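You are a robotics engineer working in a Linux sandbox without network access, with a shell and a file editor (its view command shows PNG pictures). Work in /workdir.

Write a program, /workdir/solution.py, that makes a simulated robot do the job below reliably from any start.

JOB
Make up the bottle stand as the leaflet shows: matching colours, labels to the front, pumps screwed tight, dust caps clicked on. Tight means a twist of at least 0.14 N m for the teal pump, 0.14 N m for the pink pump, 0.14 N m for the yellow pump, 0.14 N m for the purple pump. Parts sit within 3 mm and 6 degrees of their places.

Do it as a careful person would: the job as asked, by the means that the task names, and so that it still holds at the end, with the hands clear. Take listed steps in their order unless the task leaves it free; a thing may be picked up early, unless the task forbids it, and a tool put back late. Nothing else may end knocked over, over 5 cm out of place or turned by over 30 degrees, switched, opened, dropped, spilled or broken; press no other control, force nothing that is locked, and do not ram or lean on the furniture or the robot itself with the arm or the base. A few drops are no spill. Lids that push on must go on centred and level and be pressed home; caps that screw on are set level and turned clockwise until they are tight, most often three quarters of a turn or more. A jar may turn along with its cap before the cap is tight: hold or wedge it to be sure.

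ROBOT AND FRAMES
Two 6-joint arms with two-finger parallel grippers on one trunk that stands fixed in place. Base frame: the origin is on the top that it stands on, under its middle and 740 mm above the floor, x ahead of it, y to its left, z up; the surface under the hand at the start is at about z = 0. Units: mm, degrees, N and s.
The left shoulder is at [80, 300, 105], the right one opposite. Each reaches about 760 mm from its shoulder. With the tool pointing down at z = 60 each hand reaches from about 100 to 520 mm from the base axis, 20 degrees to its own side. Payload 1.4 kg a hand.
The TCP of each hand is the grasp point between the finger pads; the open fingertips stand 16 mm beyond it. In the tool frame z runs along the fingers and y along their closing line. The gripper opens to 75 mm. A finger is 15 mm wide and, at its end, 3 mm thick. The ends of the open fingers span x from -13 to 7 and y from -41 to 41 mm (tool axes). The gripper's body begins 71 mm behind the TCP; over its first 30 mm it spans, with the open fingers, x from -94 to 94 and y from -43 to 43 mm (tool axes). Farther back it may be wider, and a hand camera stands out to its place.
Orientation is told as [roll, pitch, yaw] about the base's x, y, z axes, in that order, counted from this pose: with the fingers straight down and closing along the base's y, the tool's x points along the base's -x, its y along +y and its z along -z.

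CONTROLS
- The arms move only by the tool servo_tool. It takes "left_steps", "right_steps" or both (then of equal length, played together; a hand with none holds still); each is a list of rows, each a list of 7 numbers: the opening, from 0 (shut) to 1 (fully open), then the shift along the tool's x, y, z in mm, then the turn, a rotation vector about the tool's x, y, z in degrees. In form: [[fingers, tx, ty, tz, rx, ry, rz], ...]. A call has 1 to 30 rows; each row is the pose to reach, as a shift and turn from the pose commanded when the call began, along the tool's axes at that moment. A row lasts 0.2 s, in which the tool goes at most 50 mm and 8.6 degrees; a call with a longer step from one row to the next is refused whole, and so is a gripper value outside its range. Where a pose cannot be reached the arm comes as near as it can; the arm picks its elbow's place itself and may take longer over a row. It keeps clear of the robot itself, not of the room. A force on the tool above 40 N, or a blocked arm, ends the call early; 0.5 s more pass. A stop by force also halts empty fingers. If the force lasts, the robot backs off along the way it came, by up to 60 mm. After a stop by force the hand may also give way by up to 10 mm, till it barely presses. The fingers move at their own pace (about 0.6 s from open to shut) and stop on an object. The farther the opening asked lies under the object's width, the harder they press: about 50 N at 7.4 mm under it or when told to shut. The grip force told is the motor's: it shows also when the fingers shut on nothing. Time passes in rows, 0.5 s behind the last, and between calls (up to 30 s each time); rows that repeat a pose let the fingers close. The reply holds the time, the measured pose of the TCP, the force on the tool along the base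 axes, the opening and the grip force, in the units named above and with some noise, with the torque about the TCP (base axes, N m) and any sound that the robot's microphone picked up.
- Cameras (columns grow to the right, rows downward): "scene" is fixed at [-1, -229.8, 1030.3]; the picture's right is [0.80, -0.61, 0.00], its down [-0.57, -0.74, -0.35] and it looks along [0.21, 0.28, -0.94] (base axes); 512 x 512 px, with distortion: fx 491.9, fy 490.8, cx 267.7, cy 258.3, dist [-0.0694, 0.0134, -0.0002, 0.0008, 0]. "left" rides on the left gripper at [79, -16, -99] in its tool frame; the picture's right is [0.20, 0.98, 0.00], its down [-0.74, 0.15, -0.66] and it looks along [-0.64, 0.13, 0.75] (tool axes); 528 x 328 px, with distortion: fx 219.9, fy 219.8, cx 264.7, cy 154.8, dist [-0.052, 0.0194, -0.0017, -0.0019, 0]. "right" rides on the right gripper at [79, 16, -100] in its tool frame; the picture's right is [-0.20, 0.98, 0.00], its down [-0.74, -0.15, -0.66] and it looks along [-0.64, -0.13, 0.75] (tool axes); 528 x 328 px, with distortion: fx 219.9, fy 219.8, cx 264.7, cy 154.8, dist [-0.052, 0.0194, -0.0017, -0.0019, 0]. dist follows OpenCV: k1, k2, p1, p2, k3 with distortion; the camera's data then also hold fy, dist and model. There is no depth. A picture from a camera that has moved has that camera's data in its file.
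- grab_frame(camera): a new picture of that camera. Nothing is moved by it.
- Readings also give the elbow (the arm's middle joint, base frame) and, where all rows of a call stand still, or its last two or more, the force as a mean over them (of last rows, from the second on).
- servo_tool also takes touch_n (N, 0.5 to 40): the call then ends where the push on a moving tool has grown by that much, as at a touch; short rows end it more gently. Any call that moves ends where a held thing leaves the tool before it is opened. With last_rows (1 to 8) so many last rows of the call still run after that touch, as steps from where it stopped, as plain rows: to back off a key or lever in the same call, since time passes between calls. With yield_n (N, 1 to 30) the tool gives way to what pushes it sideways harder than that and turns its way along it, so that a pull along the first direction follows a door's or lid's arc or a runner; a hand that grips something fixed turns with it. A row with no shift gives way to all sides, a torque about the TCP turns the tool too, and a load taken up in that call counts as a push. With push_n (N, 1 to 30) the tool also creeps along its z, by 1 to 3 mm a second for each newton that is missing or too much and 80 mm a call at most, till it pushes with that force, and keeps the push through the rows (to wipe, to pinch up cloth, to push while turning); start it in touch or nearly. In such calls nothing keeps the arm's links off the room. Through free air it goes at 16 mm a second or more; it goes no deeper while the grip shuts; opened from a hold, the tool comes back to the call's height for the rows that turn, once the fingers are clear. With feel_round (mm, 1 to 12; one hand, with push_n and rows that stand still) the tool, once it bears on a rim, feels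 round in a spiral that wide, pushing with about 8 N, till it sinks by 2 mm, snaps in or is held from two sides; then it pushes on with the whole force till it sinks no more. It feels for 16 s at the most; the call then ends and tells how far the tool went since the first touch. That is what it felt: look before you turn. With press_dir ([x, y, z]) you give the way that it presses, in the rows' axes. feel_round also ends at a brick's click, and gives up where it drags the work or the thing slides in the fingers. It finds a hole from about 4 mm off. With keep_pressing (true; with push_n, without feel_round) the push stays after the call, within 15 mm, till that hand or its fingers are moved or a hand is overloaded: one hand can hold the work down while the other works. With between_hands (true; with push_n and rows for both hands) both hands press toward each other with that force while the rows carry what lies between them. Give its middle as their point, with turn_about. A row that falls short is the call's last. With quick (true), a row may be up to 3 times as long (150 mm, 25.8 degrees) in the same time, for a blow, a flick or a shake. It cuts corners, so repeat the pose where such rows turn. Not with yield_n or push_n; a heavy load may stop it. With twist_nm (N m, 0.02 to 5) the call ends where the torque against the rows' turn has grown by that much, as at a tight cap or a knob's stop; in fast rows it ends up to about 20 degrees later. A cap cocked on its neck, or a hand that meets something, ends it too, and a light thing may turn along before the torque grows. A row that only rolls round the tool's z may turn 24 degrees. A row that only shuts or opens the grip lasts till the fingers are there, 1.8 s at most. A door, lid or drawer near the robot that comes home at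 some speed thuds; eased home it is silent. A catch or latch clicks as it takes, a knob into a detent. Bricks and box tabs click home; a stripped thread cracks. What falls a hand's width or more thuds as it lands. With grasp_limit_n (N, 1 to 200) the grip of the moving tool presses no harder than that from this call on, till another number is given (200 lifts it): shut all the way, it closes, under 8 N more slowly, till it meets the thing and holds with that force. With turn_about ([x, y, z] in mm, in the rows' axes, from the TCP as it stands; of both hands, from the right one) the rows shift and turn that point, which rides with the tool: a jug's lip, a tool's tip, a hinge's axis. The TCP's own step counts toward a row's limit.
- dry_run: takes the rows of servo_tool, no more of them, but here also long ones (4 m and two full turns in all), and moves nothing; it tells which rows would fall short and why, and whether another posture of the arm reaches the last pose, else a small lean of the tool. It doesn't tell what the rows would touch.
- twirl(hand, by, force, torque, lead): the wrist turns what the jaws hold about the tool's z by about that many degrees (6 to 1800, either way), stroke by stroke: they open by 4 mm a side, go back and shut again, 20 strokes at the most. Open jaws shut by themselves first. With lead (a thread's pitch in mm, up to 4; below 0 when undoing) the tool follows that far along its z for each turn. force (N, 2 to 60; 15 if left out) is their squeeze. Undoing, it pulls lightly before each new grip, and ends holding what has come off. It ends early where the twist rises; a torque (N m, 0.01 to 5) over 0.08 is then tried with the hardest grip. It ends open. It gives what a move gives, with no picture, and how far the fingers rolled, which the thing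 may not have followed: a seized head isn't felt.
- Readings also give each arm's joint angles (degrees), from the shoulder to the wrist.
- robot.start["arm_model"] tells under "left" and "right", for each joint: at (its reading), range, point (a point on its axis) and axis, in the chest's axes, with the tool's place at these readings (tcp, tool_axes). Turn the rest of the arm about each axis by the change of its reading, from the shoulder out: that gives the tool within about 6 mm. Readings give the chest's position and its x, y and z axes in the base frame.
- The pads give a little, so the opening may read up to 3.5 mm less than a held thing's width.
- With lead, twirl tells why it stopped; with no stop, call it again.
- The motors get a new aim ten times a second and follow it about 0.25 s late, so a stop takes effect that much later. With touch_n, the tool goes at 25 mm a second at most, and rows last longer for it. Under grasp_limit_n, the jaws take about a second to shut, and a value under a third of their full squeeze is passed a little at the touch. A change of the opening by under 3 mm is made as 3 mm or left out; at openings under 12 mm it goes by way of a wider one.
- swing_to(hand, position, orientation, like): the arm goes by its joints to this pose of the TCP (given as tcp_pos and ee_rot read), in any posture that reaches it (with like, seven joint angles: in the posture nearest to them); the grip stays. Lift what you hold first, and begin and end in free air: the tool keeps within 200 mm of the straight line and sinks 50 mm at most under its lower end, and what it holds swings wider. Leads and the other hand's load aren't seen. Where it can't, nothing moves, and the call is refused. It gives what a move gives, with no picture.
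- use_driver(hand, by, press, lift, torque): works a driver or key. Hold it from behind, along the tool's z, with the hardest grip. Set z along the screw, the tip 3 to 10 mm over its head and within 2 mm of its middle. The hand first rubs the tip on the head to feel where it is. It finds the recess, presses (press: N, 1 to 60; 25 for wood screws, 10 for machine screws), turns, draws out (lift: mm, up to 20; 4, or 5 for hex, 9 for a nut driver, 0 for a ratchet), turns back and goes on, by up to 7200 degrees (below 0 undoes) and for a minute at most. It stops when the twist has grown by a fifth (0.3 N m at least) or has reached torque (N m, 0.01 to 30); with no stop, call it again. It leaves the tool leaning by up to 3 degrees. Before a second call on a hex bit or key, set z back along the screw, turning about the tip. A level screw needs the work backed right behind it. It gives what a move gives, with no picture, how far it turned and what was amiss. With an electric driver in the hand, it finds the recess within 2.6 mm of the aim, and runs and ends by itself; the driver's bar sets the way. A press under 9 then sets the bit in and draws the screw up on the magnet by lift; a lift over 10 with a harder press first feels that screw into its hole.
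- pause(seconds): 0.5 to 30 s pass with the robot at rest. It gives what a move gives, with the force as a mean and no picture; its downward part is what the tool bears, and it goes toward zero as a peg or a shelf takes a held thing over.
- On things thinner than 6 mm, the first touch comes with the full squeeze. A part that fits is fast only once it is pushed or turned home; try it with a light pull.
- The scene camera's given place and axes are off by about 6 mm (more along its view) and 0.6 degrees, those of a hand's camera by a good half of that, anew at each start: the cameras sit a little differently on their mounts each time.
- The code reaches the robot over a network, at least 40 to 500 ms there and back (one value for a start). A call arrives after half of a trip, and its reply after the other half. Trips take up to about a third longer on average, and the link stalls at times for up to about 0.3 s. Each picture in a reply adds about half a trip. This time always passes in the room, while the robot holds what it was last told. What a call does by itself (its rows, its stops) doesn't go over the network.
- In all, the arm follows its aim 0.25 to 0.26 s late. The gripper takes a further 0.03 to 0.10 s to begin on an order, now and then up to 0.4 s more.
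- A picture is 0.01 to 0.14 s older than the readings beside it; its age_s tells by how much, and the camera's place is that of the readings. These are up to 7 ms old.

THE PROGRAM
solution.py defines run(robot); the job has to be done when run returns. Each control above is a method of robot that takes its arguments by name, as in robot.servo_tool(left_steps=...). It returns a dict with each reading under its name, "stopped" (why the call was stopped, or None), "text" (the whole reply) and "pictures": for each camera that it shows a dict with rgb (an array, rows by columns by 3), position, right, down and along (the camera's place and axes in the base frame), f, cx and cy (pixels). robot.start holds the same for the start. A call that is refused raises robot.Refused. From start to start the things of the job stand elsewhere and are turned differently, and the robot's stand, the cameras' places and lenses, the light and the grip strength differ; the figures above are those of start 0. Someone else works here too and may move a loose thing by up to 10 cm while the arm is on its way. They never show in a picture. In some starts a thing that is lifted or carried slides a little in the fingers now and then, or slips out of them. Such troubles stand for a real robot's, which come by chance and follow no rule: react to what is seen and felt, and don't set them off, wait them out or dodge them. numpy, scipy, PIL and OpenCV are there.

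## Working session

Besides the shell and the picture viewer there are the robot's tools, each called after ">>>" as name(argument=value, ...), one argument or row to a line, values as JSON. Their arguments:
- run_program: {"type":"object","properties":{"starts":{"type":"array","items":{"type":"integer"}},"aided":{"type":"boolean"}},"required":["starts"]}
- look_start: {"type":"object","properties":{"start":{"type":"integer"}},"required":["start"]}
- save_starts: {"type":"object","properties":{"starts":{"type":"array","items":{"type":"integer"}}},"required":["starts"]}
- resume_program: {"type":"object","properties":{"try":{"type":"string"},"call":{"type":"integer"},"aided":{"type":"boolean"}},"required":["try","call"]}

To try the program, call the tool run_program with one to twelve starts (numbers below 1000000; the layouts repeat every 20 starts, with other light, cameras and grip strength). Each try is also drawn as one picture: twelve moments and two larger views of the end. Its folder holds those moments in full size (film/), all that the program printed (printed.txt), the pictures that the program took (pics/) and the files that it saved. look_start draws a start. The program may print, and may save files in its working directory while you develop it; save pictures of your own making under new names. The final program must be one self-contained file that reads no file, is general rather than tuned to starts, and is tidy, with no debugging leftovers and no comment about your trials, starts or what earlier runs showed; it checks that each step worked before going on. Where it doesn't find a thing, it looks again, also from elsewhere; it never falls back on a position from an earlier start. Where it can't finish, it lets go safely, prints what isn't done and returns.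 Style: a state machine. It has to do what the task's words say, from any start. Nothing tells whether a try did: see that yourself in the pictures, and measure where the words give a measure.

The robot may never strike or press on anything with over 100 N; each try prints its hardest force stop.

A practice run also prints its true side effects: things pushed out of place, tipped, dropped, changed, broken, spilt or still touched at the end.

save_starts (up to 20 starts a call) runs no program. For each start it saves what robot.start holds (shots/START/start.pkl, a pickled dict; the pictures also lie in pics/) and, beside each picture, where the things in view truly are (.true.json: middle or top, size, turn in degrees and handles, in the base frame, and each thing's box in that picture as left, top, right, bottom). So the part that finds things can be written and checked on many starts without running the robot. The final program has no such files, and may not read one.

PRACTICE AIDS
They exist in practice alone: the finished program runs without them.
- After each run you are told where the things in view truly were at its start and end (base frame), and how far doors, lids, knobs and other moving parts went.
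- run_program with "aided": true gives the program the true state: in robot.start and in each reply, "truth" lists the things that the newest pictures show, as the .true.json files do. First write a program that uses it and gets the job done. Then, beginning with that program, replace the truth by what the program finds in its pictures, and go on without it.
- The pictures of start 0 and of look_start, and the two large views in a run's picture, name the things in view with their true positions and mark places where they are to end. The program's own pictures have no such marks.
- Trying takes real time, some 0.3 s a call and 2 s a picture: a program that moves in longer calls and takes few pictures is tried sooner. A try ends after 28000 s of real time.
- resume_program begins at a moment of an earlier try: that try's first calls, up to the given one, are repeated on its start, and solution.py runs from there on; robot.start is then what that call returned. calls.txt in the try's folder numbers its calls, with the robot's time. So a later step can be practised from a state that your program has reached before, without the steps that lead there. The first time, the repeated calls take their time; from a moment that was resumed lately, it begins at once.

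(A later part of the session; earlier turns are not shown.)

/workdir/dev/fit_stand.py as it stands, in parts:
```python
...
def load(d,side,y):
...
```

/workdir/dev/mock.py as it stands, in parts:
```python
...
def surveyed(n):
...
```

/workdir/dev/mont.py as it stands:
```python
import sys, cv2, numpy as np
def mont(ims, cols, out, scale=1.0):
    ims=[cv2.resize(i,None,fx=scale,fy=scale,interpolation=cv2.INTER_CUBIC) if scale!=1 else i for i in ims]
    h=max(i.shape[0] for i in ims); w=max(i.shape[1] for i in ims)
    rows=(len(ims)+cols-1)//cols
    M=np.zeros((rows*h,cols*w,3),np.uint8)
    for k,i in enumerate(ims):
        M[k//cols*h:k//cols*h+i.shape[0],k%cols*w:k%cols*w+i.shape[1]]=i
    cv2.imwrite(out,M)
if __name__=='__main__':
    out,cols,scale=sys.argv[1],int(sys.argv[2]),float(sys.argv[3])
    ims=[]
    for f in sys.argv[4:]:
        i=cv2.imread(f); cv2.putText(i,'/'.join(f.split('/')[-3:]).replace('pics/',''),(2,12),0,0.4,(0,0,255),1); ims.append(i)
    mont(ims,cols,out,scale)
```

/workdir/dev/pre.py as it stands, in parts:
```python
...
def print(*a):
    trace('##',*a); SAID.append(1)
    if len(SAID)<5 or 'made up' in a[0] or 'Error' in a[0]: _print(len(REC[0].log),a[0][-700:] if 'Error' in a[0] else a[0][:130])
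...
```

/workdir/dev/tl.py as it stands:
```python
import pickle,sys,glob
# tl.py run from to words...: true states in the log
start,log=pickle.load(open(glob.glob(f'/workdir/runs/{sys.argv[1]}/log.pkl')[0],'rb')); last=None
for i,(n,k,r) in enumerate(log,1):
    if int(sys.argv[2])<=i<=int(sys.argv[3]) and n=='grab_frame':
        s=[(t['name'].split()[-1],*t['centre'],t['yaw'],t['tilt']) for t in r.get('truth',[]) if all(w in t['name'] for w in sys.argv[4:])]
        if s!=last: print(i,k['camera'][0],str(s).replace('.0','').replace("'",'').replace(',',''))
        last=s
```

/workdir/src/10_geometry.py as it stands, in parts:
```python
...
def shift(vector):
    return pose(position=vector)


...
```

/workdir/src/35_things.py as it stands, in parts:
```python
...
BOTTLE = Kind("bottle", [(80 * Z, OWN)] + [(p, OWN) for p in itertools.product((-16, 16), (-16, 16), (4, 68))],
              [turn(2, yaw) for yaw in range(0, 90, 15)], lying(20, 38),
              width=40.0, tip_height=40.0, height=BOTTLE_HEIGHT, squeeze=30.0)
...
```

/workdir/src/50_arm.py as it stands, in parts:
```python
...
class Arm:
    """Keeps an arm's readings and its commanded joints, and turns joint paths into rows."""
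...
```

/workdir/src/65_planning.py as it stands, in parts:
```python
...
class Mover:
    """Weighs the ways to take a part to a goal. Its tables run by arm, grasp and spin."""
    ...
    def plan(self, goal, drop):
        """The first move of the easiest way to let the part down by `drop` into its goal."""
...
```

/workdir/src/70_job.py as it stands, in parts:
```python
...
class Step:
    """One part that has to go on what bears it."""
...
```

>>> run_program(
  starts=[41,42,43,44,45,47,49,51,52,53,54,55],
  aided=true,
)

```text
start 41: the program ran to its end; ended at 1708 s after 851 calls; force stops 0; side effects: none; picture: runs/022_start41/film.png
truly, at the start (base frame, mm): teal refill bottle middle [451.0, 334.0, 43.0], turned -96.0 degrees; pink refill bottle middle [179.0, 245.0, 43.0], turned -105.0 degrees; yellow refill bottle middle [205.0, 371.0, 43.0], turned -115.0 degrees; purple refill bottle middle [376.0, 357.0, 43.0], turned -100.0 degrees; teal pump middle [260.0, -171.0, 69.0], turned -92.0 degrees; dust cap middle [247.0, -253.0, 17.0], turned 157.0 degrees; pink pump middle [150.0, -167.0, 69.0], turned -92.0 degrees; yellow pump middle [315.0, -173.0, 69.0], turned -92.0 degrees; dust cap middle [415.0, -246.0, 17.0], turned -106.0 degrees; purple pump middle [205.0, -169.0, 69.0], turned -92.0 degrees; dust cap middle [266.0, -336.0, 17.0], turned -72.0 degrees; pump holder middle [233.0, -170.0, 38.0], turned -2.0 degrees; bottle stand middle [312.0, 100.0, 17.0], turned -90.0 degrees; bottle stand leaflet middle [626.0, 104.0, 133.0], turned -90.0 degrees
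truly, at the end (base frame, mm): teal refill bottle middle [320.0, 202.0, 55.0], turned -90.0 degrees; pink refill bottle middle [320.0, 134.0, 55.0], turned -91.0 degrees; yellow refill bottle middle [320.0, 66.0, 55.0], turned -91.0 degrees; purple refill bottle middle [320.0, -2.0, 55.0], turned -91.0 degrees; teal pump middle [320.0, 202.0, 75.0], turned -21.0 degrees; dust cap middle [320.0, 202.0, 118.0], turned 117.0 degrees; pink pump middle [320.0, 134.0, 75.0], turned -18.0 degrees; dust cap middle [320.0, 134.0, 118.0], turned 172.0 degrees; yellow pump middle [320.0, 66.0, 75.0], turned -61.0 degrees; dust cap middle [320.0, 66.0, 118.0], turned -38.0 degrees; purple pump middle [320.0, -2.0, 75.0], turned -74.0 degrees; dust cap middle [320.0, -2.0, 118.0], turned -20.0 degrees; pump holder middle [233.0, -170.0, 38.0], turned -2.0 degrees; bottle stand middle [313.0, 100.0, 17.0], turned -90.0 degrees
737 reach: the dust cap is not where it was
851 The bottle stand is made up.

start 42: the program ran to its end; ended at 1799 s after 905 calls; force stops 0; side effects: none; picture: runs/022_start42/film.png
truly, at the start (base frame, mm): teal refill bottle middle [402.0, 541.0, 43.0], turned -76.0 degrees; pink refill bottle middle [234.0, 419.0, 43.0], turned -117.0 degrees; yellow refill bottle middle [128.0, 422.0, 43.0], turned -88.0 degrees; purple refill bottle middle [307.0, 461.0, 43.0], turned 76.0 degrees; teal pump middle [369.0, -31.0, 69.0], turned -97.0 degrees; dust cap middle [203.0, -141.0, 17.0], turned -107.0 degrees; pink pump middle [259.0, -18.0, 69.0], turned -97.0 degrees; dust cap middle [219.0, -200.0, 17.0], turned -54.0 degrees; yellow pump middle [423.0, -37.0, 69.0], turned -97.0 degrees; dust cap middle [281.0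, -161.0, 17.0], turned -20.0 degrees; purple pump middle [314.0, -25.0, 69.0], turned -97.0 degrees; dust cap middle [404.0, -239.0, 17.0], turned -56.0 degrees; bottle stand middle [312.0, 200.0, 17.0], turned -90.0 degrees; bottle stand leaflet middle [601.0, 307.0, 133.0], turned -73.0 degrees; pump holder middle [341.0, -28.0, 38.0], turned -7.0 degrees
truly, at the end (base frame, mm): teal refill bottle middle [320.0, 302.0, 55.0], turned -91.0 degrees; pink refill bottle middle [320.0, 234.0, 55.0], turned -90.0 degrees; yellow refill bottle middle [320.0, 166.0, 55.0], turned -90.0 degrees; purple refill bottle middle [320.0, 98.0, 55.0], turned -91.0 degrees; dust cap middle [320.0, 302.0, 118.0], turned -33.0 degrees; dust cap middle [320.0, 166.0, 118.0], turned -14.0 degrees; yellow pump middle [320.0, 166.0, 75.0], turned -80.0 degrees; dust cap middle [320.0, 234.0, 118.0], turned 10.0 degrees; purple pump middle [320.0, 98.0, 75.0], turned -77.0 degrees; dust cap middle [320.0, 98.0, 118.0], turned 16.0 degrees; bottle stand middle [313.0, 200.0, 17.0], turned -90.0 degrees; bottle stand leaflet middle [601.0, 307.0, 133.0], turned -73.0 degrees; pump holder middle [341.0, -28.0, 38.0], turned -7.0 degrees
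601 lower: the purple pump catches on the purple bottle
800 pick: the fingers do not get round the dust cap
905 The bottle stand is made up.

start 43: the program ran to its end; ended at 1676 s after 824 calls; force stops 0; side effects: none; picture: runs/022_start43/film.png
truly, at the start (base frame, mm): teal refill bottle middle [447.0, 287.0, 43.0], turned -54.0 degrees; pink refill bottle middle [265.0, 160.0, 43.0], turned -134.0 degrees; yellow refill bottle middle [120.0, 137.0, 43.0], turned -91.0 degrees; purple refill bottle middle [402.0, 168.0, 43.0], turned -134.0 degrees; teal pump middle [301.0, -253.0, 69.0], turned -90.0 degrees; dust cap middle [124.0, -404.0, 17.0], turned -56.0 degrees; pink pump middle [191.0, -252.0, 69.0], turned -90.0 degrees; dust cap middle [284.0, -446.0, 17.0], turned 2.0 degrees; yellow pump middle [356.0, -253.0, 69.0], turned -90.0 degrees; dust cap middle [440.0, -405.0, 17.0], turned -98.0 degrees; purple pump middle [246.0, -252.0, 69.0], turned -90.0 degrees; dust cap middle [209.0, -447.0, 17.0], turned -98.0 degrees; pump holder middle [273.0, -253.0, 38.0], turned 0.0 degrees; bottle stand leaflet middle [550.0, -86.0, 133.0], turned -89.0 degrees; bottle stand middle [313.0, -50.0, 17.0], turned -90.0 degrees
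truly, at the end (base frame, mm): teal refill bottle middle [320.0, 52.0, 55.0], turned -91.0 degrees; pink refill bottle middle [320.0, -16.0, 55.0], turned -92.0 degrees; yellow refill bottle middle [320.0, -84.0, 55.0], turned -91.0 degrees; purple refill bottle middle [320.0, -152.0, 55.0], turned -92.0 degrees; teal pump middle [320.0, 52.0, 75.0], turned -46.0 degrees; dust cap middle [320.0, 52.0, 118.0], turned -133.0 degrees; pink pump middle [320.0, -16.0, 75.0], turned -41.0 degrees; dust cap middle [320.0, -84.0, 118.0], turned 78.0 degrees; yellow pump middle [320.0, -84.0, 75.0], turned -73.0 degrees; dust cap middle [320.0, -152.0, 118.0], turned -69.0 degrees; purple pump middle [320.0, -152.0, 75.0], turned -77.0 degrees; dust cap middle [320.0, -16.0, 118.0], turned -12.0 degrees; pump holder middle [273.0, -253.0, 38.0], turned 0.0 degrees; bottle stand middle [313.0, -50.0, 17.0], turned -90.0 degrees
824 The bottle stand is made up.

start 44: the program ran to its end; ended at 1687 s after 822 calls; force stops 0; side effects: none; picture: runs/022_start44/film.png
truly, at the start (base frame, mm): teal refill bottle middle [363.0, 204.0, 43.0], turned -38.0 degrees; pink refill bottle middle [138.0, 111.0, 43.0], turned -84.0 degrees; yellow refill bottle middle [214.0, 81.0, 43.0], turned 100.0 degrees; purple refill bottle middle [258.0, 163.0, 43.0], turned -89.0 degrees; teal pump middle [367.0, -368.0, 69.0], turned -88.0 degrees; dust cap middle [163.0, -437.0, 17.0], turned -97.0 degrees; pink pump middle [258.0, -372.0, 69.0], turned -88.0 degrees; dust cap middle [223.0, -490.0, 17.0], turned 133.0 degrees; yellow pump middle [422.0, -366.0, 69.0], turned -88.0 degrees; dust cap middle [403.0, -469.0, 17.0], turned -90.0 degrees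; purple pump middle [312.0, -370.0, 69.0], turned -88.0 degrees; dust cap middle [323.0, -476.0, 17.0], turned -122.0 degrees; pump holder middle [340.0, -369.0, 38.0], turned 2.0 degrees; bottle stand leaflet middle [522.0, -35.0, 133.0], turned -86.0 degrees; bottle stand middle [312.0, -100.0, 17.0], turned -90.0 degrees
truly, at the end (base frame, mm): teal refill bottle middle [320.0, 2.0, 55.0], turned -91.0 degrees; pink refill bottle middle [320.0, -65.0, 55.0], turned -90.0 degrees; yellow refill bottle middle [320.0, -134.0, 55.0], turned -92.0 degrees; purple refill bottle middle [320.0, -202.0, 55.0], turned -91.0 degrees; teal pump middle [320.0, 2.0, 75.0], turned -30.0 degrees; dust cap middle [320.0, 2.0, 118.0], turned -89.0 degrees; pink pump middle [320.0, -65.0, 75.0], turned -54.0 degrees; dust cap middle [320.0, -65.0, 118.0], turned -139.0 degrees; yellow pump middle [320.0, -134.0, 75.0], turned -46.0 degrees; dust cap middle [320.0, -202.0, 118.0], turned -56.0 degrees; purple pump middle [320.0, -202.0, 75.0], turned -57.0 degrees; dust cap middle [320.0, -134.0, 118.0], turned -60.0 degrees; pump holder middle [340.0, -369.0, 38.0], turned 2.0 degrees; bottle stand middle [313.0, -100.0, 17.0], turned -90.0 degrees
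822 The bottle stand is made up.

start 45: the program ran to its end; ended at 1616 s after 809 calls; force stops 0; side effects: none; picture: runs/022_start45/film.png
truly, at the start (base frame, mm): teal refill bottle middle [473.0, 283.0, 43.0], turned -60.0 degrees; pink refill bottle middle [215.0, 223.0, 43.0], turned -140.0 degrees; yellow refill bottle middle [302.0, 238.0, 43.0], turned -105.0 degrees; purple refill bottle middle [443.0, 112.0, 43.0], turned -121.0 degrees; teal pump middle [301.0, -210.0, 69.0], turned -91.0 degrees; dust cap middle [238.0, -324.0, 17.0], turned -35.0 degrees; pink pump middle [192.0, -208.0, 69.0], turned -91.0 degrees; yellow pump middle [356.0, -211.0, 69.0], turned -91.0 degrees; dust cap middle [385.0, -342.0, 17.0], turned -112.0 degrees; purple pump middle [247.0, -209.0, 69.0], turned -91.0 degrees; dust cap middle [301.0, -401.0, 17.0], turned -100.0 degrees; pump holder middle [274.0, -210.0, 38.0], turned -1.0 degrees; bottle stand middle [312.0, 0.0, 17.0], turned -90.0 degrees; bottle stand leaflet middle [594.0, 6.0, 133.0], turned -91.0 degrees
truly, at the end (base frame, mm): teal refill bottle middle [320.0, 102.0, 55.0], turned -91.0 degrees; pink refill bottle middle [320.0, 34.0, 55.0], turned -91.0 degrees; yellow refill bottle middle [320.0, -34.0, 55.0], turned -92.0 degrees; purple refill bottle middle [320.0, -102.0, 55.0], turned -92.0 degrees; teal pump middle [320.0, 102.0, 75.0], turned -15.0 degrees; dust cap middle [320.0, 102.0, 118.0], turned -51.0 degrees; pink pump middle [320.0, 34.0, 75.0], turned -36.0 degrees; dust cap middle [320.0, -34.0, 118.0], turned 33.0 degrees; yellow pump middle [320.0, -34.0, 75.0], turned -59.0 degrees; dust cap middle [320.0, 34.0, 118.0], turned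 -56.0 degrees; purple pump middle [320.0, -102.0, 75.0], turned -92.0 degrees; dust cap middle [320.0, -102.0, 118.0], turned -37.0 degrees; pump holder middle [274.0, -210.0, 38.0], turned -1.0 degrees; bottle stand middle [313.0, 0.0, 17.0], turned -90.0 degrees
809 The bottle stand is made up.

start 47: the program ran to its end; ended at 1806 s after 798 calls; force stops 0; side effects: none; picture: runs/022_start47/film.png
truly, at the start (base frame, mm): teal refill bottle middle [388.0, 529.0, 43.0], turned -90.0 degrees; pink refill bottle middle [142.0, 409.0, 43.0], turned -139.0 degrees; yellow refill bottle middle [253.0, 460.0, 43.0], turned -52.0 degrees; purple refill bottle middle [386.0, 406.0, 43.0], turned -117.0 degrees; teal pump middle [361.0, -28.0, 69.0], turned -101.0 degrees; dust cap middle [157.0, -179.0, 17.0], turned 88.0 degrees; pink pump middle [253.0, -7.0, 69.0], turned -101.0 degrees; dust cap middle [226.0, -237.0, 17.0], turned 41.0 degrees; yellow pump middle [415.0, -38.0, 69.0], turned -101.0 degrees; dust cap middle [395.0, -197.0, 17.0], turned -74.0 degrees; purple pump middle [307.0, -18.0, 69.0], turned -101.0 degrees; dust cap middle [312.0, -255.0, 17.0], turned -111.0 degrees; bottle stand middle [312.0, 200.0, 17.0], turned -90.0 degrees; bottle stand leaflet middle [612.0, 167.0, 133.0], turned -97.0 degrees; pump holder middle [334.0, -23.0, 38.0], turned -11.0 degrees
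truly, at the end (base frame, mm): teal refill bottle middle [320.0, 302.0, 55.0], turned -91.0 degrees; pink refill bottle middle [320.0, 234.0, 55.0], turned -91.0 degrees; yellow refill bottle middle [321.0, 166.0, 55.0], turned -90.0 degrees; purple refill bottle middle [320.0, 98.0, 55.0], turned -91.0 degrees; pink pump middle [320.0, 234.0, 75.0], turned -83.0 degrees; dust cap middle [320.0, 234.0, 118.0], turned 113.0 degrees; yellow pump middle [321.0, 166.0, 75.0], turned -85.0 degrees; dust cap middle [321.0, 166.0, 118.0], turned -32.0 degrees; purple pump middle [320.0, 98.0, 75.0], turned -76.0 degrees; dust cap middle [320.0, 98.0, 118.0], turned -61.0 degrees; bottle stand middle [313.0, 200.0, 17.0], turned -90.0 degrees; pump holder middle [334.0, -23.0, 38.0], turned -11.0 degrees
798 The bottle stand is made up.

start 49: the program did not end by itself; ended at 446 s after 243 calls; force stops 0; side effects: refill shampoo pump is still touched; picture: runs/022_start49/film.png
truly, at the start (base frame, mm): teal refill bottle middle [441.0, 587.0, 43.0], turned -48.0 degrees; pink refill bottle middle [138.0, 384.0, 43.0], turned -84.0 degrees; yellow refill bottle middle [174.0, 578.0, 43.0], turned -43.0 degrees; purple refill bottle middle [345.0, 546.0, 43.0], turned -106.0 degrees; teal pump middle [226.0, 52.0, 69.0], turned -90.0 degrees; dust cap middle [116.0, -50.0, 17.0], turned -81.0 degrees; pink pump middle [116.0, 51.0, 69.0], turned -90.0 degrees; dust cap middle [271.0, -180.0, 17.0], turned -75.0 degrees; yellow pump middle [281.0, 53.0, 69.0], turned -90.0 degrees; dust cap middle [390.0, -7.0, 17.0], turned -60.0 degrees; purple pump middle [171.0, 52.0, 69.0], turned -90.0 degrees; dust cap middle [199.0, -39.0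, 17.0], turned -76.0 degrees; bottle stand middle [312.0, 300.0, 17.0], turned -90.0 degrees; bottle stand leaflet middle [626.0, 315.0, 133.0], turned -84.0 degrees; pump holder middle [198.0, 52.0, 38.0], turned 0.0 degrees
truly, at the end (base frame, mm): teal refill bottle middle [320.0, 402.0, 55.0], turned -90.0 degrees; pink refill bottle middle [320.0, 334.0, 55.0], turned -90.0 degrees; yellow refill bottle middle [321.0, 266.0, 55.0], turned -90.0 degrees; purple refill bottle middle [320.0, 198.0, 55.0], turned -90.0 degrees; teal pump middle [320.0, 402.0, 83.0], turned -52.0 degrees; dust cap middle [116.0, -50.0, 17.0], turned -81.0 degrees; pink pump middle [116.0, 51.0, 69.0], turned -90.0 degrees; dust cap middle [271.0, -180.0, 17.0], turned -75.0 degrees; yellow pump middle [281.0, 53.0, 69.0], turned -90.0 degrees; dust cap middle [390.0, -7.0, 17.0], turned -60.0 degrees; purple pump middle [171.0, 52.0, 69.0], turned -90.0 degrees; dust cap middle [199.0, -39.0, 17.0], turned -76.0 degrees; bottle stand middle [312.0, 300.0, 17.0], turned -90.0 degrees; bottle stand leaflet middle [626.0, 315.0, 133.0], turned -84.0 degrees; pump holder middle [198.0, 52.0, 38.0], turned 0.0 degrees

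start 51: the program ran to its end; ended at 1591 s after 794 calls; force stops 0; side effects: none; picture: runs/022_start51/film.png
truly, at the start (base frame, mm): teal refill bottle middle [404.0, 203.0, 43.0], turned 133.0 degrees; pink refill bottle middle [159.0, 85.0, 43.0], turned -21.0 degrees; yellow refill bottle middle [247.0, 207.0, 43.0], turned -114.0 degrees; purple refill bottle middle [370.0, 117.0, 43.0], turned -78.0 degrees; teal pump middle [313.0, -339.0, 69.0], turned -95.0 degrees; dust cap middle [264.0, -429.0, 17.0], turned 50.0 degrees; pink pump middle [203.0, -330.0, 69.0], turned -95.0 degrees; dust cap middle [132.0, -492.0, 17.0], turned -35.0 degrees; yellow pump middle [368.0, -343.0, 69.0], turned -95.0 degrees; dust cap middle [390.0, -468.0, 17.0], turned -120.0 degrees; purple pump middle [258.0, -334.0, 69.0], turned -95.0 degrees; pump holder middle [286.0, -336.0, 38.0], turned -5.0 degrees; bottle stand leaflet middle [559.0, -213.0, 133.0], turned -86.0 degrees; bottle stand middle [312.0, -100.0, 17.0], turned -90.0 degrees
truly, at the end (base frame, mm): teal refill bottle middle [320.0, 2.0, 55.0], turned -91.0 degrees; pink refill bottle middle [320.0, -66.0, 55.0], turned -91.0 degrees; yellow refill bottle middle [320.0, -134.0, 55.0], turned -91.0 degrees; purple refill bottle middle [320.0, -202.0, 55.0], turned -92.0 degrees; teal pump middle [320.0, 2.0, 75.0], turned -48.0 degrees; dust cap middle [320.0, 2.0, 118.0], turned 92.0 degrees; pink pump middle [320.0, -66.0, 75.0], turned -35.0 degrees; dust cap middle [320.0, -66.0, 118.0], turned 70.0 degrees; yellow pump middle [320.0, -134.0, 75.0], turned -65.0 degrees; dust cap middle [320.0, -134.0, 118.0], turned -60.0 degrees; purple pump middle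 [320.0, -202.0, 75.0], turned -70.0 degrees; dust cap middle [320.0, -202.0, 118.0], turned -61.0 degrees; pump holder middle [286.0, -336.0, 38.0], turned -5.0 degrees; bottle stand middle [312.0, -100.0, 17.0], turned -90.0 degrees; bottle stand leaflet middle [559.0, -213.0, 133.0], turned -86.0 degrees
794 The bottle stand is made up.

start 52: the program ran to its end; ended at 1692 s after 822 calls; force stops 0; side effects: none; picture: runs/022_start52/film.png
truly, at the start (base frame, mm): teal refill bottle middle [452.0, 273.0, 43.0], turned -106.0 degrees; pink refill bottle middle [201.0, 169.0, 43.0], turned -142.0 degrees; yellow refill bottle middle [239.0, 282.0, 43.0], turned -98.0 degrees; purple refill bottle middle [313.0, 194.0, 43.0], turned -94.0 degrees; teal pump middle [342.0, -216.0, 69.0], turned -93.0 degrees; dust cap middle [153.0, -300.0, 17.0], turned -160.0 degrees; pink pump middle [233.0, -210.0, 69.0], turned -93.0 degrees; dust cap middle [136.0, -420.0, 17.0], turned -68.0 degrees; yellow pump middle [397.0, -219.0, 69.0], turned -93.0 degrees; dust cap middle [352.0, -301.0, 17.0], turned -59.0 degrees; purple pump middle [287.0, -213.0, 69.0], turned -93.0 degrees; pump holder middle [315.0, -214.0, 38.0], turned -3.0 degrees; bottle stand middle [312.0, 0.0, 17.0], turned -90.0 degrees; bottle stand leaflet middle [602.0, -7.0, 133.0], turned -94.0 degrees
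truly, at the end (base frame, mm): teal refill bottle middle [320.0, 102.0, 55.0], turned -91.0 degrees; pink refill bottle middle [320.0, 34.0, 55.0], turned -92.0 degrees; yellow refill bottle middle [320.0, -34.0, 55.0], turned -92.0 degrees; purple refill bottle middle [320.0, -102.0, 55.0], turned -91.0 degrees; teal pump middle [320.0, 102.0, 75.0], turned -16.0 degrees; dust cap middle [320.0, 102.0, 118.0], turned 59.0 degrees; pink pump middle [320.0, 34.0, 75.0], turned -42.0 degrees; dust cap middle [320.0, -34.0, 118.0], turned 179.0 degrees; yellow pump middle [320.0, -34.0, 75.0], turned -69.0 degrees; dust cap middle [320.0, 34.0, 118.0], turned 5.0 degrees; purple pump middle [320.0, -102.0, 75.0], turned -86.0 degrees; dust cap middle [320.0, -102.0, 118.0], turned 76.0 degrees; pump holder middle [315.0, -214.0, 38.0], turned -3.0 degrees; bottle stand middle [313.0, 0.0, 17.0], turned -90.0 degrees
822 The bottle stand is made up.

start 53: the program ran to its end; ended at 1534 s after 750 calls; force stops 0; side effects: none; picture: runs/022_start53/film.png
truly, at the start (base frame, mm): teal refill bottle middle [449.0, -67.0, 43.0], turned -53.0 degrees; pink refill bottle middle [122.0, -149.0, 43.0], turned -82.0 degrees; yellow refill bottle middle [163.0, -62.0, 43.0], turned -136.0 degrees; purple refill bottle middle [433.0, -186.0, 43.0], turned -106.0 degrees; teal pump middle [283.0, -540.0, 69.0], turned -103.0 degrees; dust cap middle [240.0, -640.0, 17.0], turned -85.0 degrees; pink pump middle [176.0, -516.0, 69.0], turned -103.0 degrees; dust cap middle [259.0, -693.0, 17.0], turned -103.0 degrees; yellow pump middle [337.0, -552.0, 69.0], turned -103.0 degrees; dust cap middle [420.0, -608.0, 17.0], turned -178.0 degrees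; purple pump middle [229.0, -528.0, 69.0], turned -103.0 degrees; dust cap middle [412.0, -715.0, 17.0], turned -67.0 degrees; bottle stand middle [312.0, -300.0, 17.0], turned -90.0 degrees; bottle stand leaflet middle [620.0, -284.0, 133.0], turned -83.0 degrees; pump holder middle [256.0, -534.0, 38.0], turned -13.0 degrees
truly, at the end (base frame, mm): teal refill bottle middle [320.0, -198.0, 55.0], turned -91.0 degrees; pink refill bottle middle [320.0, -265.0, 55.0], turned -90.0 degrees; yellow refill bottle middle [320.0, -334.0, 55.0], turned -92.0 degrees; purple refill bottle middle [320.0, -402.0, 55.0], turned -92.0 degrees; teal pump middle [320.0, -198.0, 75.0], turned -59.0 degrees; dust cap middle [320.0, -198.0, 118.0], turned -5.0 degrees; pink pump middle [320.0, -265.0, 75.0], turned -58.0 degrees; dust cap middle [320.0, -334.0, 118.0], turned -58.0 degrees; yellow pump middle [320.0, -334.0, 75.0], turned -79.0 degrees; dust cap middle [320.0, -265.0, 118.0], turned -173.0 degrees; purple pump middle [320.0, -402.0, 75.0], turned -74.0 degrees; dust cap middle [320.0, -402.0, 118.0], turned -48.0 degrees; pump holder middle [256.0, -534.0, 38.0], turned -13.0 degrees; bottle stand middle [313.0, -300.0, 17.0], turned -90.0 degrees; bottle stand leaflet middle [620.0, -284.0, 133.0], turned -83.0 degrees
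750 The bottle stand is made up.

start 54: the program ran to its end; ended at 1688 s after 826 calls; force stops 0; side effects: none; picture: runs/022_start54/film.png
truly, at the start (base frame, mm): teal refill bottle middle [345.0, 417.0, 43.0], turned -108.0 degrees; pink refill bottle middle [207.0, 231.0, 43.0], turned 149.0 degrees; yellow refill bottle middle [204.0, 398.0, 43.0], turned -51.0 degrees; purple refill bottle middle [358.0, 326.0, 43.0], turned -133.0 degrees; teal pump middle [293.0, -166.0, 69.0], turned -88.0 degrees; pink pump middle [183.0, -169.0, 69.0], turned -88.0 degrees; dust cap middle [380.0, -309.0, 17.0], turned -7.0 degrees; yellow pump middle [348.0, -164.0, 69.0], turned -88.0 degrees; dust cap middle [449.0, -116.0, 17.0], turned -116.0 degrees; purple pump middle [238.0, -167.0, 69.0], turned -88.0 degrees; dust cap middle [253.0, -301.0, 17.0], turned -121.0 degrees; pump holder middle [266.0, -166.0, 38.0], turned 2.0 degrees; bottle stand middle [312.0, 100.0, 17.0], turned -90.0 degrees; bottle stand leaflet middle [607.0, 129.0, 133.0], turned -97.0 degrees
truly, at the end (base frame, mm): teal refill bottle middle [320.0, 202.0, 55.0], turned -91.0 degrees; pink refill bottle middle [320.0, 134.0, 55.0], turned -91.0 degrees; yellow refill bottle middle [320.0, 66.0, 55.0], turned -91.0 degrees; purple refill bottle middle [320.0, -2.0, 55.0], turned -91.0 degrees; teal pump middle [320.0, 202.0, 75.0], turned -7.0 degrees; dust cap middle [320.0, 134.0, 118.0], turned 109.0 degrees; pink pump middle [320.0, 134.0, 75.0], turned -60.0 degrees; dust cap middle [320.0, -2.0, 118.0], turned 40.0 degrees; yellow pump middle [320.0, 66.0, 75.0], turned -58.0 degrees; dust cap middle [320.0, 202.0, 118.0], turned -102.0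 degrees; purple pump middle [320.0, -2.0, 75.0], turned -85.0 degrees; dust cap middle [320.0, 66.0, 118.0], turned -108.0 degrees; pump holder middle [266.0, -166.0, 38.0], turned 2.0 degrees; bottle stand middle [313.0, 100.0, 17.0], turned -90.0 degrees
648 pick: the fingers do not get round the dust cap
660 pick: the fingers do not get round the dust cap
670 reach: the dust cap does not stand as planned for
826 The bottle stand is made up.

start 55: the program did not end by itself; ended at 444 s after 221 calls; force stops 0; side effects: none; picture: runs/022_start55/film.png
truly, at the start (base frame, mm): teal refill bottle middle [376.0, 303.0, 43.0], turned -71.0 degrees; pink refill bottle middle [129.0, 103.0, 43.0], turned -71.0 degrees; yellow refill bottle middle [169.0, 229.0, 43.0], turned 1.0 degrees; purple refill bottle middle [355.0, 208.0, 43.0], turned -97.0 degrees; teal pump middle [306.0, -206.0, 69.0], turned -90.0 degrees; dust cap middle [169.0, -295.0, 17.0], turned -84.0 degrees; pink pump middle [196.0, -205.0, 69.0], turned -90.0 degrees; dust cap middle [227.0, -328.0, 17.0], turned -78.0 degrees; yellow pump middle [361.0, -206.0, 69.0], turned -90.0 degrees; dust cap middle [335.0, -354.0, 17.0], turned -66.0 degrees; purple pump middle [251.0, -206.0, 69.0], turned -90.0 degrees; dust cap middle [463.0, -392.0, 17.0], turned -117.0 degrees; pump holder middle [278.0, -206.0, 38.0], turned 0.0 degrees; bottle stand leaflet middle [571.0, -31.0, 133.0], turned -79.0 degrees; bottle stand middle [312.0, 0.0, 17.0], turned -90.0 degrees
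truly, at the end (base frame, mm): teal refill bottle middle [321.0, 102.0, 55.0], turned -90.0 degrees; pink refill bottle middle [320.0, 34.0, 55.0], turned -91.0 degrees; yellow refill bottle middle [320.0, -34.0, 55.0], turned -90.0 degrees; purple refill bottle middle [401.0, 181.0, 20.0], turned -99.0 degrees; teal pump middle [306.0, -206.0, 69.0], turned -90.0 degrees; dust cap middle [169.0, -295.0, 17.0], turned -84.0 degrees; pink pump middle [196.0, -205.0, 69.0], turned -90.0 degrees; dust cap middle [227.0, -328.0, 17.0], turned -78.0 degrees; yellow pump middle [361.0, -206.0, 69.0], turned -90.0 degrees; dust cap middle [335.0, -354.0, 17.0], turned -66.0 degrees; purple pump middle [251.0, -206.0, 69.0], turned -90.0 degrees; dust cap middle [463.0, -392.0, 17.0], turned -117.0 degrees; bottle stand middle [313.0, 0.0, 17.0], turned -90.0 degrees; bottle stand leaflet middle [572.0, -31.0, 133.0], turned -79.0 degrees; pump holder middle [278.0, -206.0, 38.0], turned 0.0 degrees
212 carry: the left arm was stopped (stopped in row 5 (left hand): the held thing left the tool; the commanded pose is now the measure
```

```bash
cd /workdir/runs; for d in 022_start49 022_start55; do ls -la $d | tail -n +4; cat $d/printed.txt | cut -c1-400; tail -4 $d/calls.txt | cut -c1-250; done; dmesg 2>/dev/null | tail -3; free -m
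```

```text
-rw-r--r--  1 agent agent    5357 Jan  1  1970 calls.txt
drwxr-xr-x  2 agent agent    4096 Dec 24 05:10 film
-rw-r--r--  1 agent agent 1002441 Jan  1  1970 film.png
drwxr-xr-x  2 agent agent    4096 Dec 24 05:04 pics
-rw-r--r--  1 agent agent       0 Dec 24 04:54 printed.txt
-rw-r--r--  1 agent agent  102436 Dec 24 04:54 solution.py
240 437.2 s servo_tool
241 440.3 s servo_tool
242 443.6 s servo_tool
243 445.5 s servo_tool
-rw-r--r--  1 agent agent    4864 Jan  1  1970 calls.txt
drwxr-xr-x  2 agent agent    4096 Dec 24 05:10 film
-rw-r--r--  1 agent agent 1169253 Jan  1  1970 film.png
drwxr-xr-x  2 agent agent    4096 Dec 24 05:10 pics
-rw-r--r--  1 agent agent     135 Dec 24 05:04 printed.txt
-rw-r--r--  1 agent agent  102436 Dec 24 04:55 solution.py
212 carry: the left arm was stopped (stopped in row 5 (left hand): the held thing left the tool; the commanded pose is now the measure
218 439.7 s servo_tool
219 440.1 s grab_frame
220 443.3 s servo_tool
221 443.6 s grab_frame
               total        used        free      shared  buff/cache   available
Mem:            3987         449        3032          13         738        3537
Swap:              0           0           0
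```

```bash
cd /workdir/dev; cat t15.py | head -30; cat > t34.py <<'E'
from mock import *
import tracemalloc,resource
c,views,true=surveyed(15); del views
for t in c.things:
    u=[x for x in true if x.name==t.name][0]; true.remove(u); t.pose=u.pose; t.lost=False
Arm.allows=lambda s,t:True
import lib; lib.trace=lambda *a:print(*a)
b=c.bottles[3]; b.pose=shift([401,181,0])@BOTTLE.fallen[2]
tracemalloc.start(); t=time.time()
p=Mover(c,b).plan(Step(b,c.stand,-102).home,23); print(tracemalloc.get_traced_memory()[1]/1e6,time.time()-t,resource.getrusage(0).ru_maxrss/1e3)
E
python t34.py; ls ../runs/022_start55/pics | tail -8 | tr '\n' ' '; sed -n '200,221p' ../runs/022_start55/calls.txt | tr '\n' ';' | cut -c1-700
```

```text
from mock import *
import os
Arm.allows=lambda s,t:True; Cell.park=lambda s,a:None
for n in map(int,sys.argv[1:]):
    c,views,true=surveyed(n); f=f'/workdir/tmp/found{n}.pkl'
    for t,p in zip(c.things,pickle.load(open(f,'rb'))): t.pose=p; t.lost=False
    out=[]; t0=time.time()
    for things,z,z1,drop in ((c.bottles,11,11,23),(c.pumps,89,81.5,70),(c.caps,101.8,100.7,27)):
        for k,t in enumerate(things):
            G=c.stand.pose@shift([0,(1.5-k)*68,0]); s=''
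            for _ in range(4):
                try: p=Mover(c,t).plan(raised(G,z),drop)
                except Setback: s+='NONE'; break
                a=p.arm; T=t.pose@p.grasp; q=a.calibration.joints(shift(approach(t.kind,T))@T)
                if c.room(a,t.kind.width+16).route(a.home,q) is None: s+='NOWAY'
                a.load=t; hold=inverse(p.grasp)
                if c.room(a,t.kind.width,load=t,hold=hold).route(a.calibration.joints(shift(withdrawal(t))@T),a.calibration.joints(raised(p.goal@p.grasp,drop*p.final+16))) is None: s+='NOCARRY'
                a.load=None
                s+='%s%.0f'%(p.arm.side[0],180-tilt_of(p.grasp)); t.pose=p.goal
                if p.final: break
                s+='>'
            t.pose=raised(G,z1)
            if t.kind is PUMP: st=plan_stance(c,t,apply(t.pose,14*Z),PAD,39,(0,8,15,22),196)
            if t.kind is CAP: st=plan_stance(c,t,apply(t.pose,34*Z),NAIL,12,(10,16,22,28),0)
            if t.kind.round:
                s+='/%s%d,%d'%(st.arm.side[0],st.lean,len(st.yaws)); a=st.arm
                q=a.calibration.joints(st.hover(apply(t.pose,(z-z1+t.kind.height+22)*Z)))
                if joint_margin(q)<0 or c.room(a,75).route(a.home,q) is None: s+='NOHOVER'
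            out.append(s)
        out.append('|')
plan purple bottle left -60 8.416163657524514 0
83.630428 1.2529807090759277 323.752
248_left.json 248_left.png 255_left.json 255_left.png 258_left.json 258_left.png 260_left.json 260_left.png 200 385.2 s grab_frame;201 386.1 s dry_run;202 386.5 s dry_run;203 386.8 s dry_run;204 387.2 s dry_run;205 391.3 s servo_tool;206 391.7 s grab_frame;207 395.1 s servo_tool;208 398.2 s servo_tool;209 400.5 s servo_tool;210 402.4 s servo_tool;211 402.7 s grab_frame;212 405.8 s servo_tool;213 407.5 s servo_tool;214 409.4 s servo_tool;215 410.5 s servo_tool;216 412.9 s servo_tool;217 413.3 s grab_frame;218 439.7 s servo_tool;219 440.1 s grab_frame;220 443.3 s servo_tool;221 443.6 s grab_frame;
```

View /workdir/runs/022_start55/film.png

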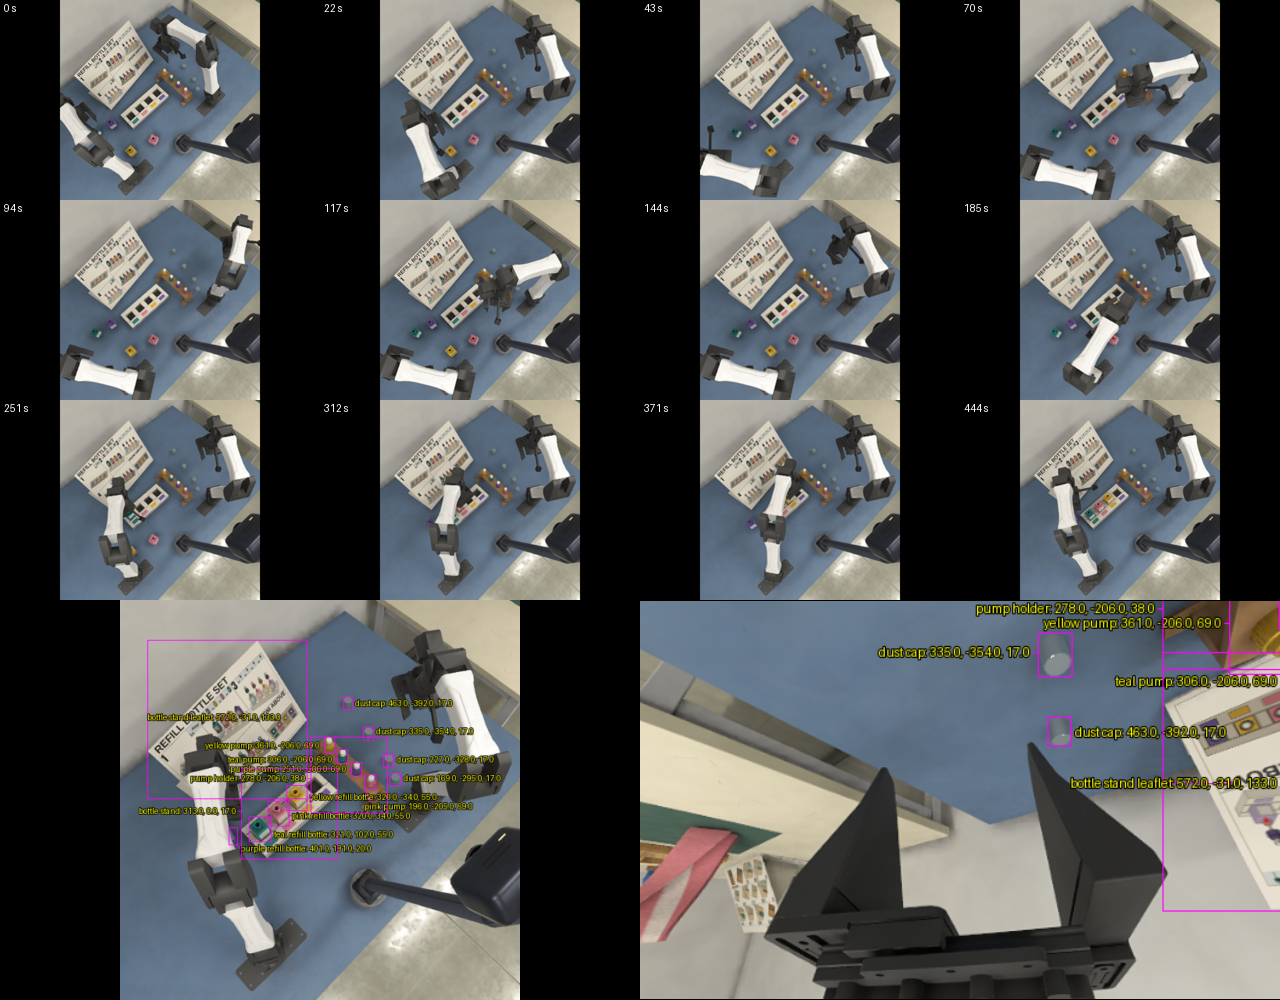

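```bash
cd /workdir/dev; cat > lg.py <<'E'
# lg.py RUN from to side: readings
from lib import *
start,log=pickle.load(open(f'/workdir/runs/{sys.argv[1]}/log.pkl','rb')); s=sys.argv[4]
for i,(n,k,r) in enumerate(log,1):
    if int(sys.argv[2])<=i<=int(sys.argv[3]) and n=='servo_tool' and s+'_steps' in k:
        f=lambda x:' '.join('%.0f'%v for v in np.ravel(r[s+'_'+x]))
        print(i,len(k[s+'_steps']),'p',f('tcp_pos'),'r',f('ee_rot'),'F',f('ft_force'),'o',f('opening'),'q',f('joint angles'),r['stopped'] or '')
E
python tl.py 022_start42 525 615 purple | cut -c1-90; awk '$1>=525 && $1<=545' ../runs/022_start42/trace.txt | grep -v stand | cut -c1-100; echo; awk '$1>=788 && $1<=815' ../runs/022_start42/trace.txt | grep -v stand | cut -c1-100; python lg.py 022_start42 790 815 left;  echo; awk '$1>=630 && $1<=650' ../runs/022_start54/trace.txt | grep -v stand | cut -c1-100; python lg.py 022_start54 640 650 right; echo;  awk '$1>=130 && $1<=155' ../runs/022_start47/trace.txt | grep -v stand | cut -c1-100;python lg.py 022_start47 140 153 left
```

```text
528 l [(bottle 320 98 55 -90 0) (pump 320 97 100 -76 3)]
535 l [(bottle 320 98 55 -90 0) (pump 318 99 99 -76 3)]
540 l [(bottle 320 98 55 -90 0) (pump 318 98 98 -76 3)]
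546 l [(bottle 321 98 55 -90 0) (pump 318 99 98 -76 3)]
551 l [(bottle 321 98 55 -90 0) (pump 319 98 99 -76 3)]
560 l [(bottle 321 98 55 -90 0) (pump 321 96 97 -76 3)]
566 l [(bottle 320 98 55 -90 0) (pump 316 98 97 -76 3)]
572 l [(bottle 321 97 55 -90 0) (pump 320 99 98 -76 3)]
577 l [(bottle 321 97 55 -90 0) (pump 318 97 98 -76 3)]
583 l [(bottle 321 97 55 -90 0) (pump 322 95 98 -76 3)]
588 l [(bottle 320 98 55 -90 0) (pump 317 100 97 -76 3)]
593 l [(bottle 321 98 55 -90 0) (pump 323 95 97 -76 2)]
604 l [(bottle 319 99 55 -90 0) (pump 312 102 167 -76 3)]
606 l [(bottle 319 99 55 -90 0) (pump 317 99 170 -76 3)]
608 l [(bottle 319 99 55 -90 0) (pump 316 99 162 -76 2)]
528 load [-0. 0.34 -0.13 -0. -0. -0. ] 64 74 25.50 0.30
528 aim [-0.08 -0.08 -0.03 0. 0. -0.09] 58 81
532 catch 8 0.00 0.00 0.00 0.78 0.05 5.55 [-0.1 -0.4 4.8]
533 wobbled 5.46 [-2.2 0.4 2.8]
535 load [-0. 0.16 0.08 -0. -0. 0. ] 57 72 25.50 0.09
535 aim [-1.05 0.56 -0.36 -0. -0. 0. ] 59 80
537 catch 8 1.20 -0.00 0.00 0.68 0.12 6.34 [ 1. -1.3 5.5]
538 wobbled 6.45 [-0.5 1. 2.8]
540 load [-0. -0.04 -0.05 -0. -0. 0. ] 58 73 25.50 0.37
540 aim [ 0.57 0.11 0.02 0. 0. -0.06] 60 81
543 catch 8 -1.20 -0.00 0.00 -0.32 -0.29 5.67 [0.5 0. 5.7]
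544 wobbled 5.60 [-1. 0.5 2.8]

789 seat dust cap 0.85 [ 0.3 -0.36 0.99 0.02 -0.02 -0. ] [0. 0. 0. 0.]
793 plan dust cap left 22 1.34 0
794 strayed [-0.36 -2.47 4.67 -2.63 0.1 0.04] [-71.84 51.01 44.04 62.46 -2.34 -7.08]
796 confirm dust cap 0.79 [ 0.24 0.62 0.08 0. -0. 0.17] [0. 0. 0. 0.]
800 ## pick: the fingers do not get round the dust cap
806 plan dust cap left 22 1.34 0
806 strayed [ 0.08 3.96 -7.6 4.14 0.06 0.32] [-72.15 48.81 35.77 71.88 -2.1 -7.11]
808 confirm dust cap 0.82 [-0.11 -0.5 -0.7 0. -0. 0.22] [0. 0. 0. 0.]
814 load [-0. 0.25 0.77 0. -0. 0. ] 36 36 27.00 0.33
814 carry 1.01 1.01
794 19 p 223 -200 70 r 1 -23 -80 F -0 2 -2 o 43 q 72 51 0 44 62 88 -7 
795 3 p 219 -198 62 r 1 -23 -80 F 1 -3 0 o 43 q 72 49 0 50 59 88 -7 
797 7 p 218 -196 31 r 1 -23 -80 F 1 -2 -0 o 43 q 72 48 0 59 50 88 -7 
798 11 p 216 -196 33 r 1 -23 -80 F -0 2 -1 o 43 q 72 47 0 60 50 88 -7 
799 11 p 218 -197 31 r 1 -23 -80 F -1 2 -1 o 43 q 72 48 0 58 51 88 -7 
800 11 p 218 -195 26 r 1 -22 -80 F -1 2 0 o 43 q 72 49 0 58 51 88 -7 
801 4 p 217 -196 29 r 1 -22 -80 F -0 1 -2 o 55 q 72 49 0 58 51 88 -7 
802 13 p 217 -188 124 r 1 -24 -80 F 1 -4 0 o 55 q 72 49 0 36 72 88 -7 
807 4 p 219 -197 70 r 1 -23 -80 F 1 0 1 o 43 q 72 49 0 48 60 88 -7 
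809 7 p 218 -199 32 r 1 -23 -80 F 1 -1 -0 o 43 q 72 49 0 57 52 88 -7 
810 11 p 216 -200 32 r 1 -23 -79 F -0 1 -0 o 43 q 72 49 0 56 52 88 -6 
811 11 p 217 -199 30 r 1 -23 -79 F 2 -5 0 o 43 q 72 49 0 57 51 88 -6 
812 4 p 218 -198 29 r 0 -23 -79 F 0 -1 0 o 27 q 72 49 0 57 51 88 -6 
813 6 p 219 -198 71 r 1 -23 -79 F -0 -1 -0 o 27 q 72 49 0 48 61 88 -6 
815 21 p 315 170 167 r 1 -22 -30 F 1 -1 1 o 26 q 27 -7 0 102 63 90 -3 

631 press 8 [ 1.4 -0.3 8.3] [-1.16 0.57 0.98] 
632 press 14 [-0.8 0.8 13.6] [-1.41 0.69 -0.22] 
633 !! ['heard: snap']
633 press 18 [-2.1 1.8 15.3] [-1.36 0.42 -1.76] snap
637 seat dust cap 0.81 [ 0.19 -0.2 1.58 0.05 -0.07 0. ] [0. 0. 0. 0.]
642 plan dust cap right -30 5.22 0
644 confirm dust cap 0.89 [ 1.38 1.12 0.72 -0. 0. 0. ] [0. 0. 0. 0.]
648 ## pick: the fingers do not get round the dust cap
643 9 p 136 -266 61 r 2 28 -8 F 0 -0 0 o 43 q 4 -4 0 135 76 83 10 
645 6 p 136 -264 31 r 1 28 -8 F -1 -0 8 o 43 q 5 1 0 139 68 83 11 
646 11 p 128 -266 33 r -0 31 -9 F -1 -1 6 o 43 q 5 1 0 140 70 83 12 
647 11 p 121 -266 34 r -0 33 -9 F -2 -1 7 o 43 q 5 2 0 140 70 83 11 
648 11 p 121 -266 34 r 0 33 -8 F -4 -1 5 o 43 q 5 2 0 140 70 83 11 
649 4 p 123 -266 32 r 0 32 -8 F -1 -2 4 o 56 q 5 2 0 140 69 83 11 
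650 5 p 127 -264 46 r 2 31 -7 F 0 -0 -1 o 56 q 5 -0 0 138 73 82 10 

130 load [ 0. -0.02 -0. -0. 0. -0. ] 135 156 39.30 0.46
132 catch 23 0.00 0.00 0.00 0.35 0.21 15.20 [-0.3 -0.1 0.1]
134 down 0.25 [0.2 0. 3.1]
138 seat teal bottle 0.77 [ 0.32 0.13 0.22 -0.11 0.19 -0.05] [0.9 0. 0. 0. ]
143 plan pink bottle left -20 3.09 0
145 confirm pink bottle 0.86 [-0.17 -1.03 2.63 -0. 0. -0.23] [ 0.93 -0.48 -0.65 -0.69]
152 load [ 0. -0.44 -0.01 0. 0. -0. ] 83 107 39.60 0.62
152 carry 1.72 1.72
154 load [-0. -0.22 0.07 0. 0. -0. ] 71 95 39.60 1.15
144 11 p 140 415 114 r 2 18 42 F 2 2 1 o 56 q -48 -3 0 116 85 94 -6 
146 10 p 137 413 59 r 2 18 41 F 0 0 4 o 56 q -49 -0 0 126 72 94 -7 
147 11 p 137 413 59 r 2 18 41 F 1 1 3 o 56 q -49 -0 0 126 72 94 -7 
148 11 p 137 413 58 r 2 18 42 F 0 -1 4 o 56 q -49 -0 0 127 72 94 -7 
149 11 p 137 413 58 r 1 18 41 F -1 -0 7 o 56 q -49 -0 0 126 72 94 -7 
150 4 p 137 412 56 r 1 19 41 F 1 1 4 o 40 q -49 1 0 127 72 94 -7 
151 5 p 134 413 88 r 2 20 42 F 1 -0 -2 o 40 q -49 -2 0 122 80 95 -7 
153 19 p 317 238 97 r -1 18 90 F -1 1 -0 o 40 q -7 -2 0 118 65 72 83 
```

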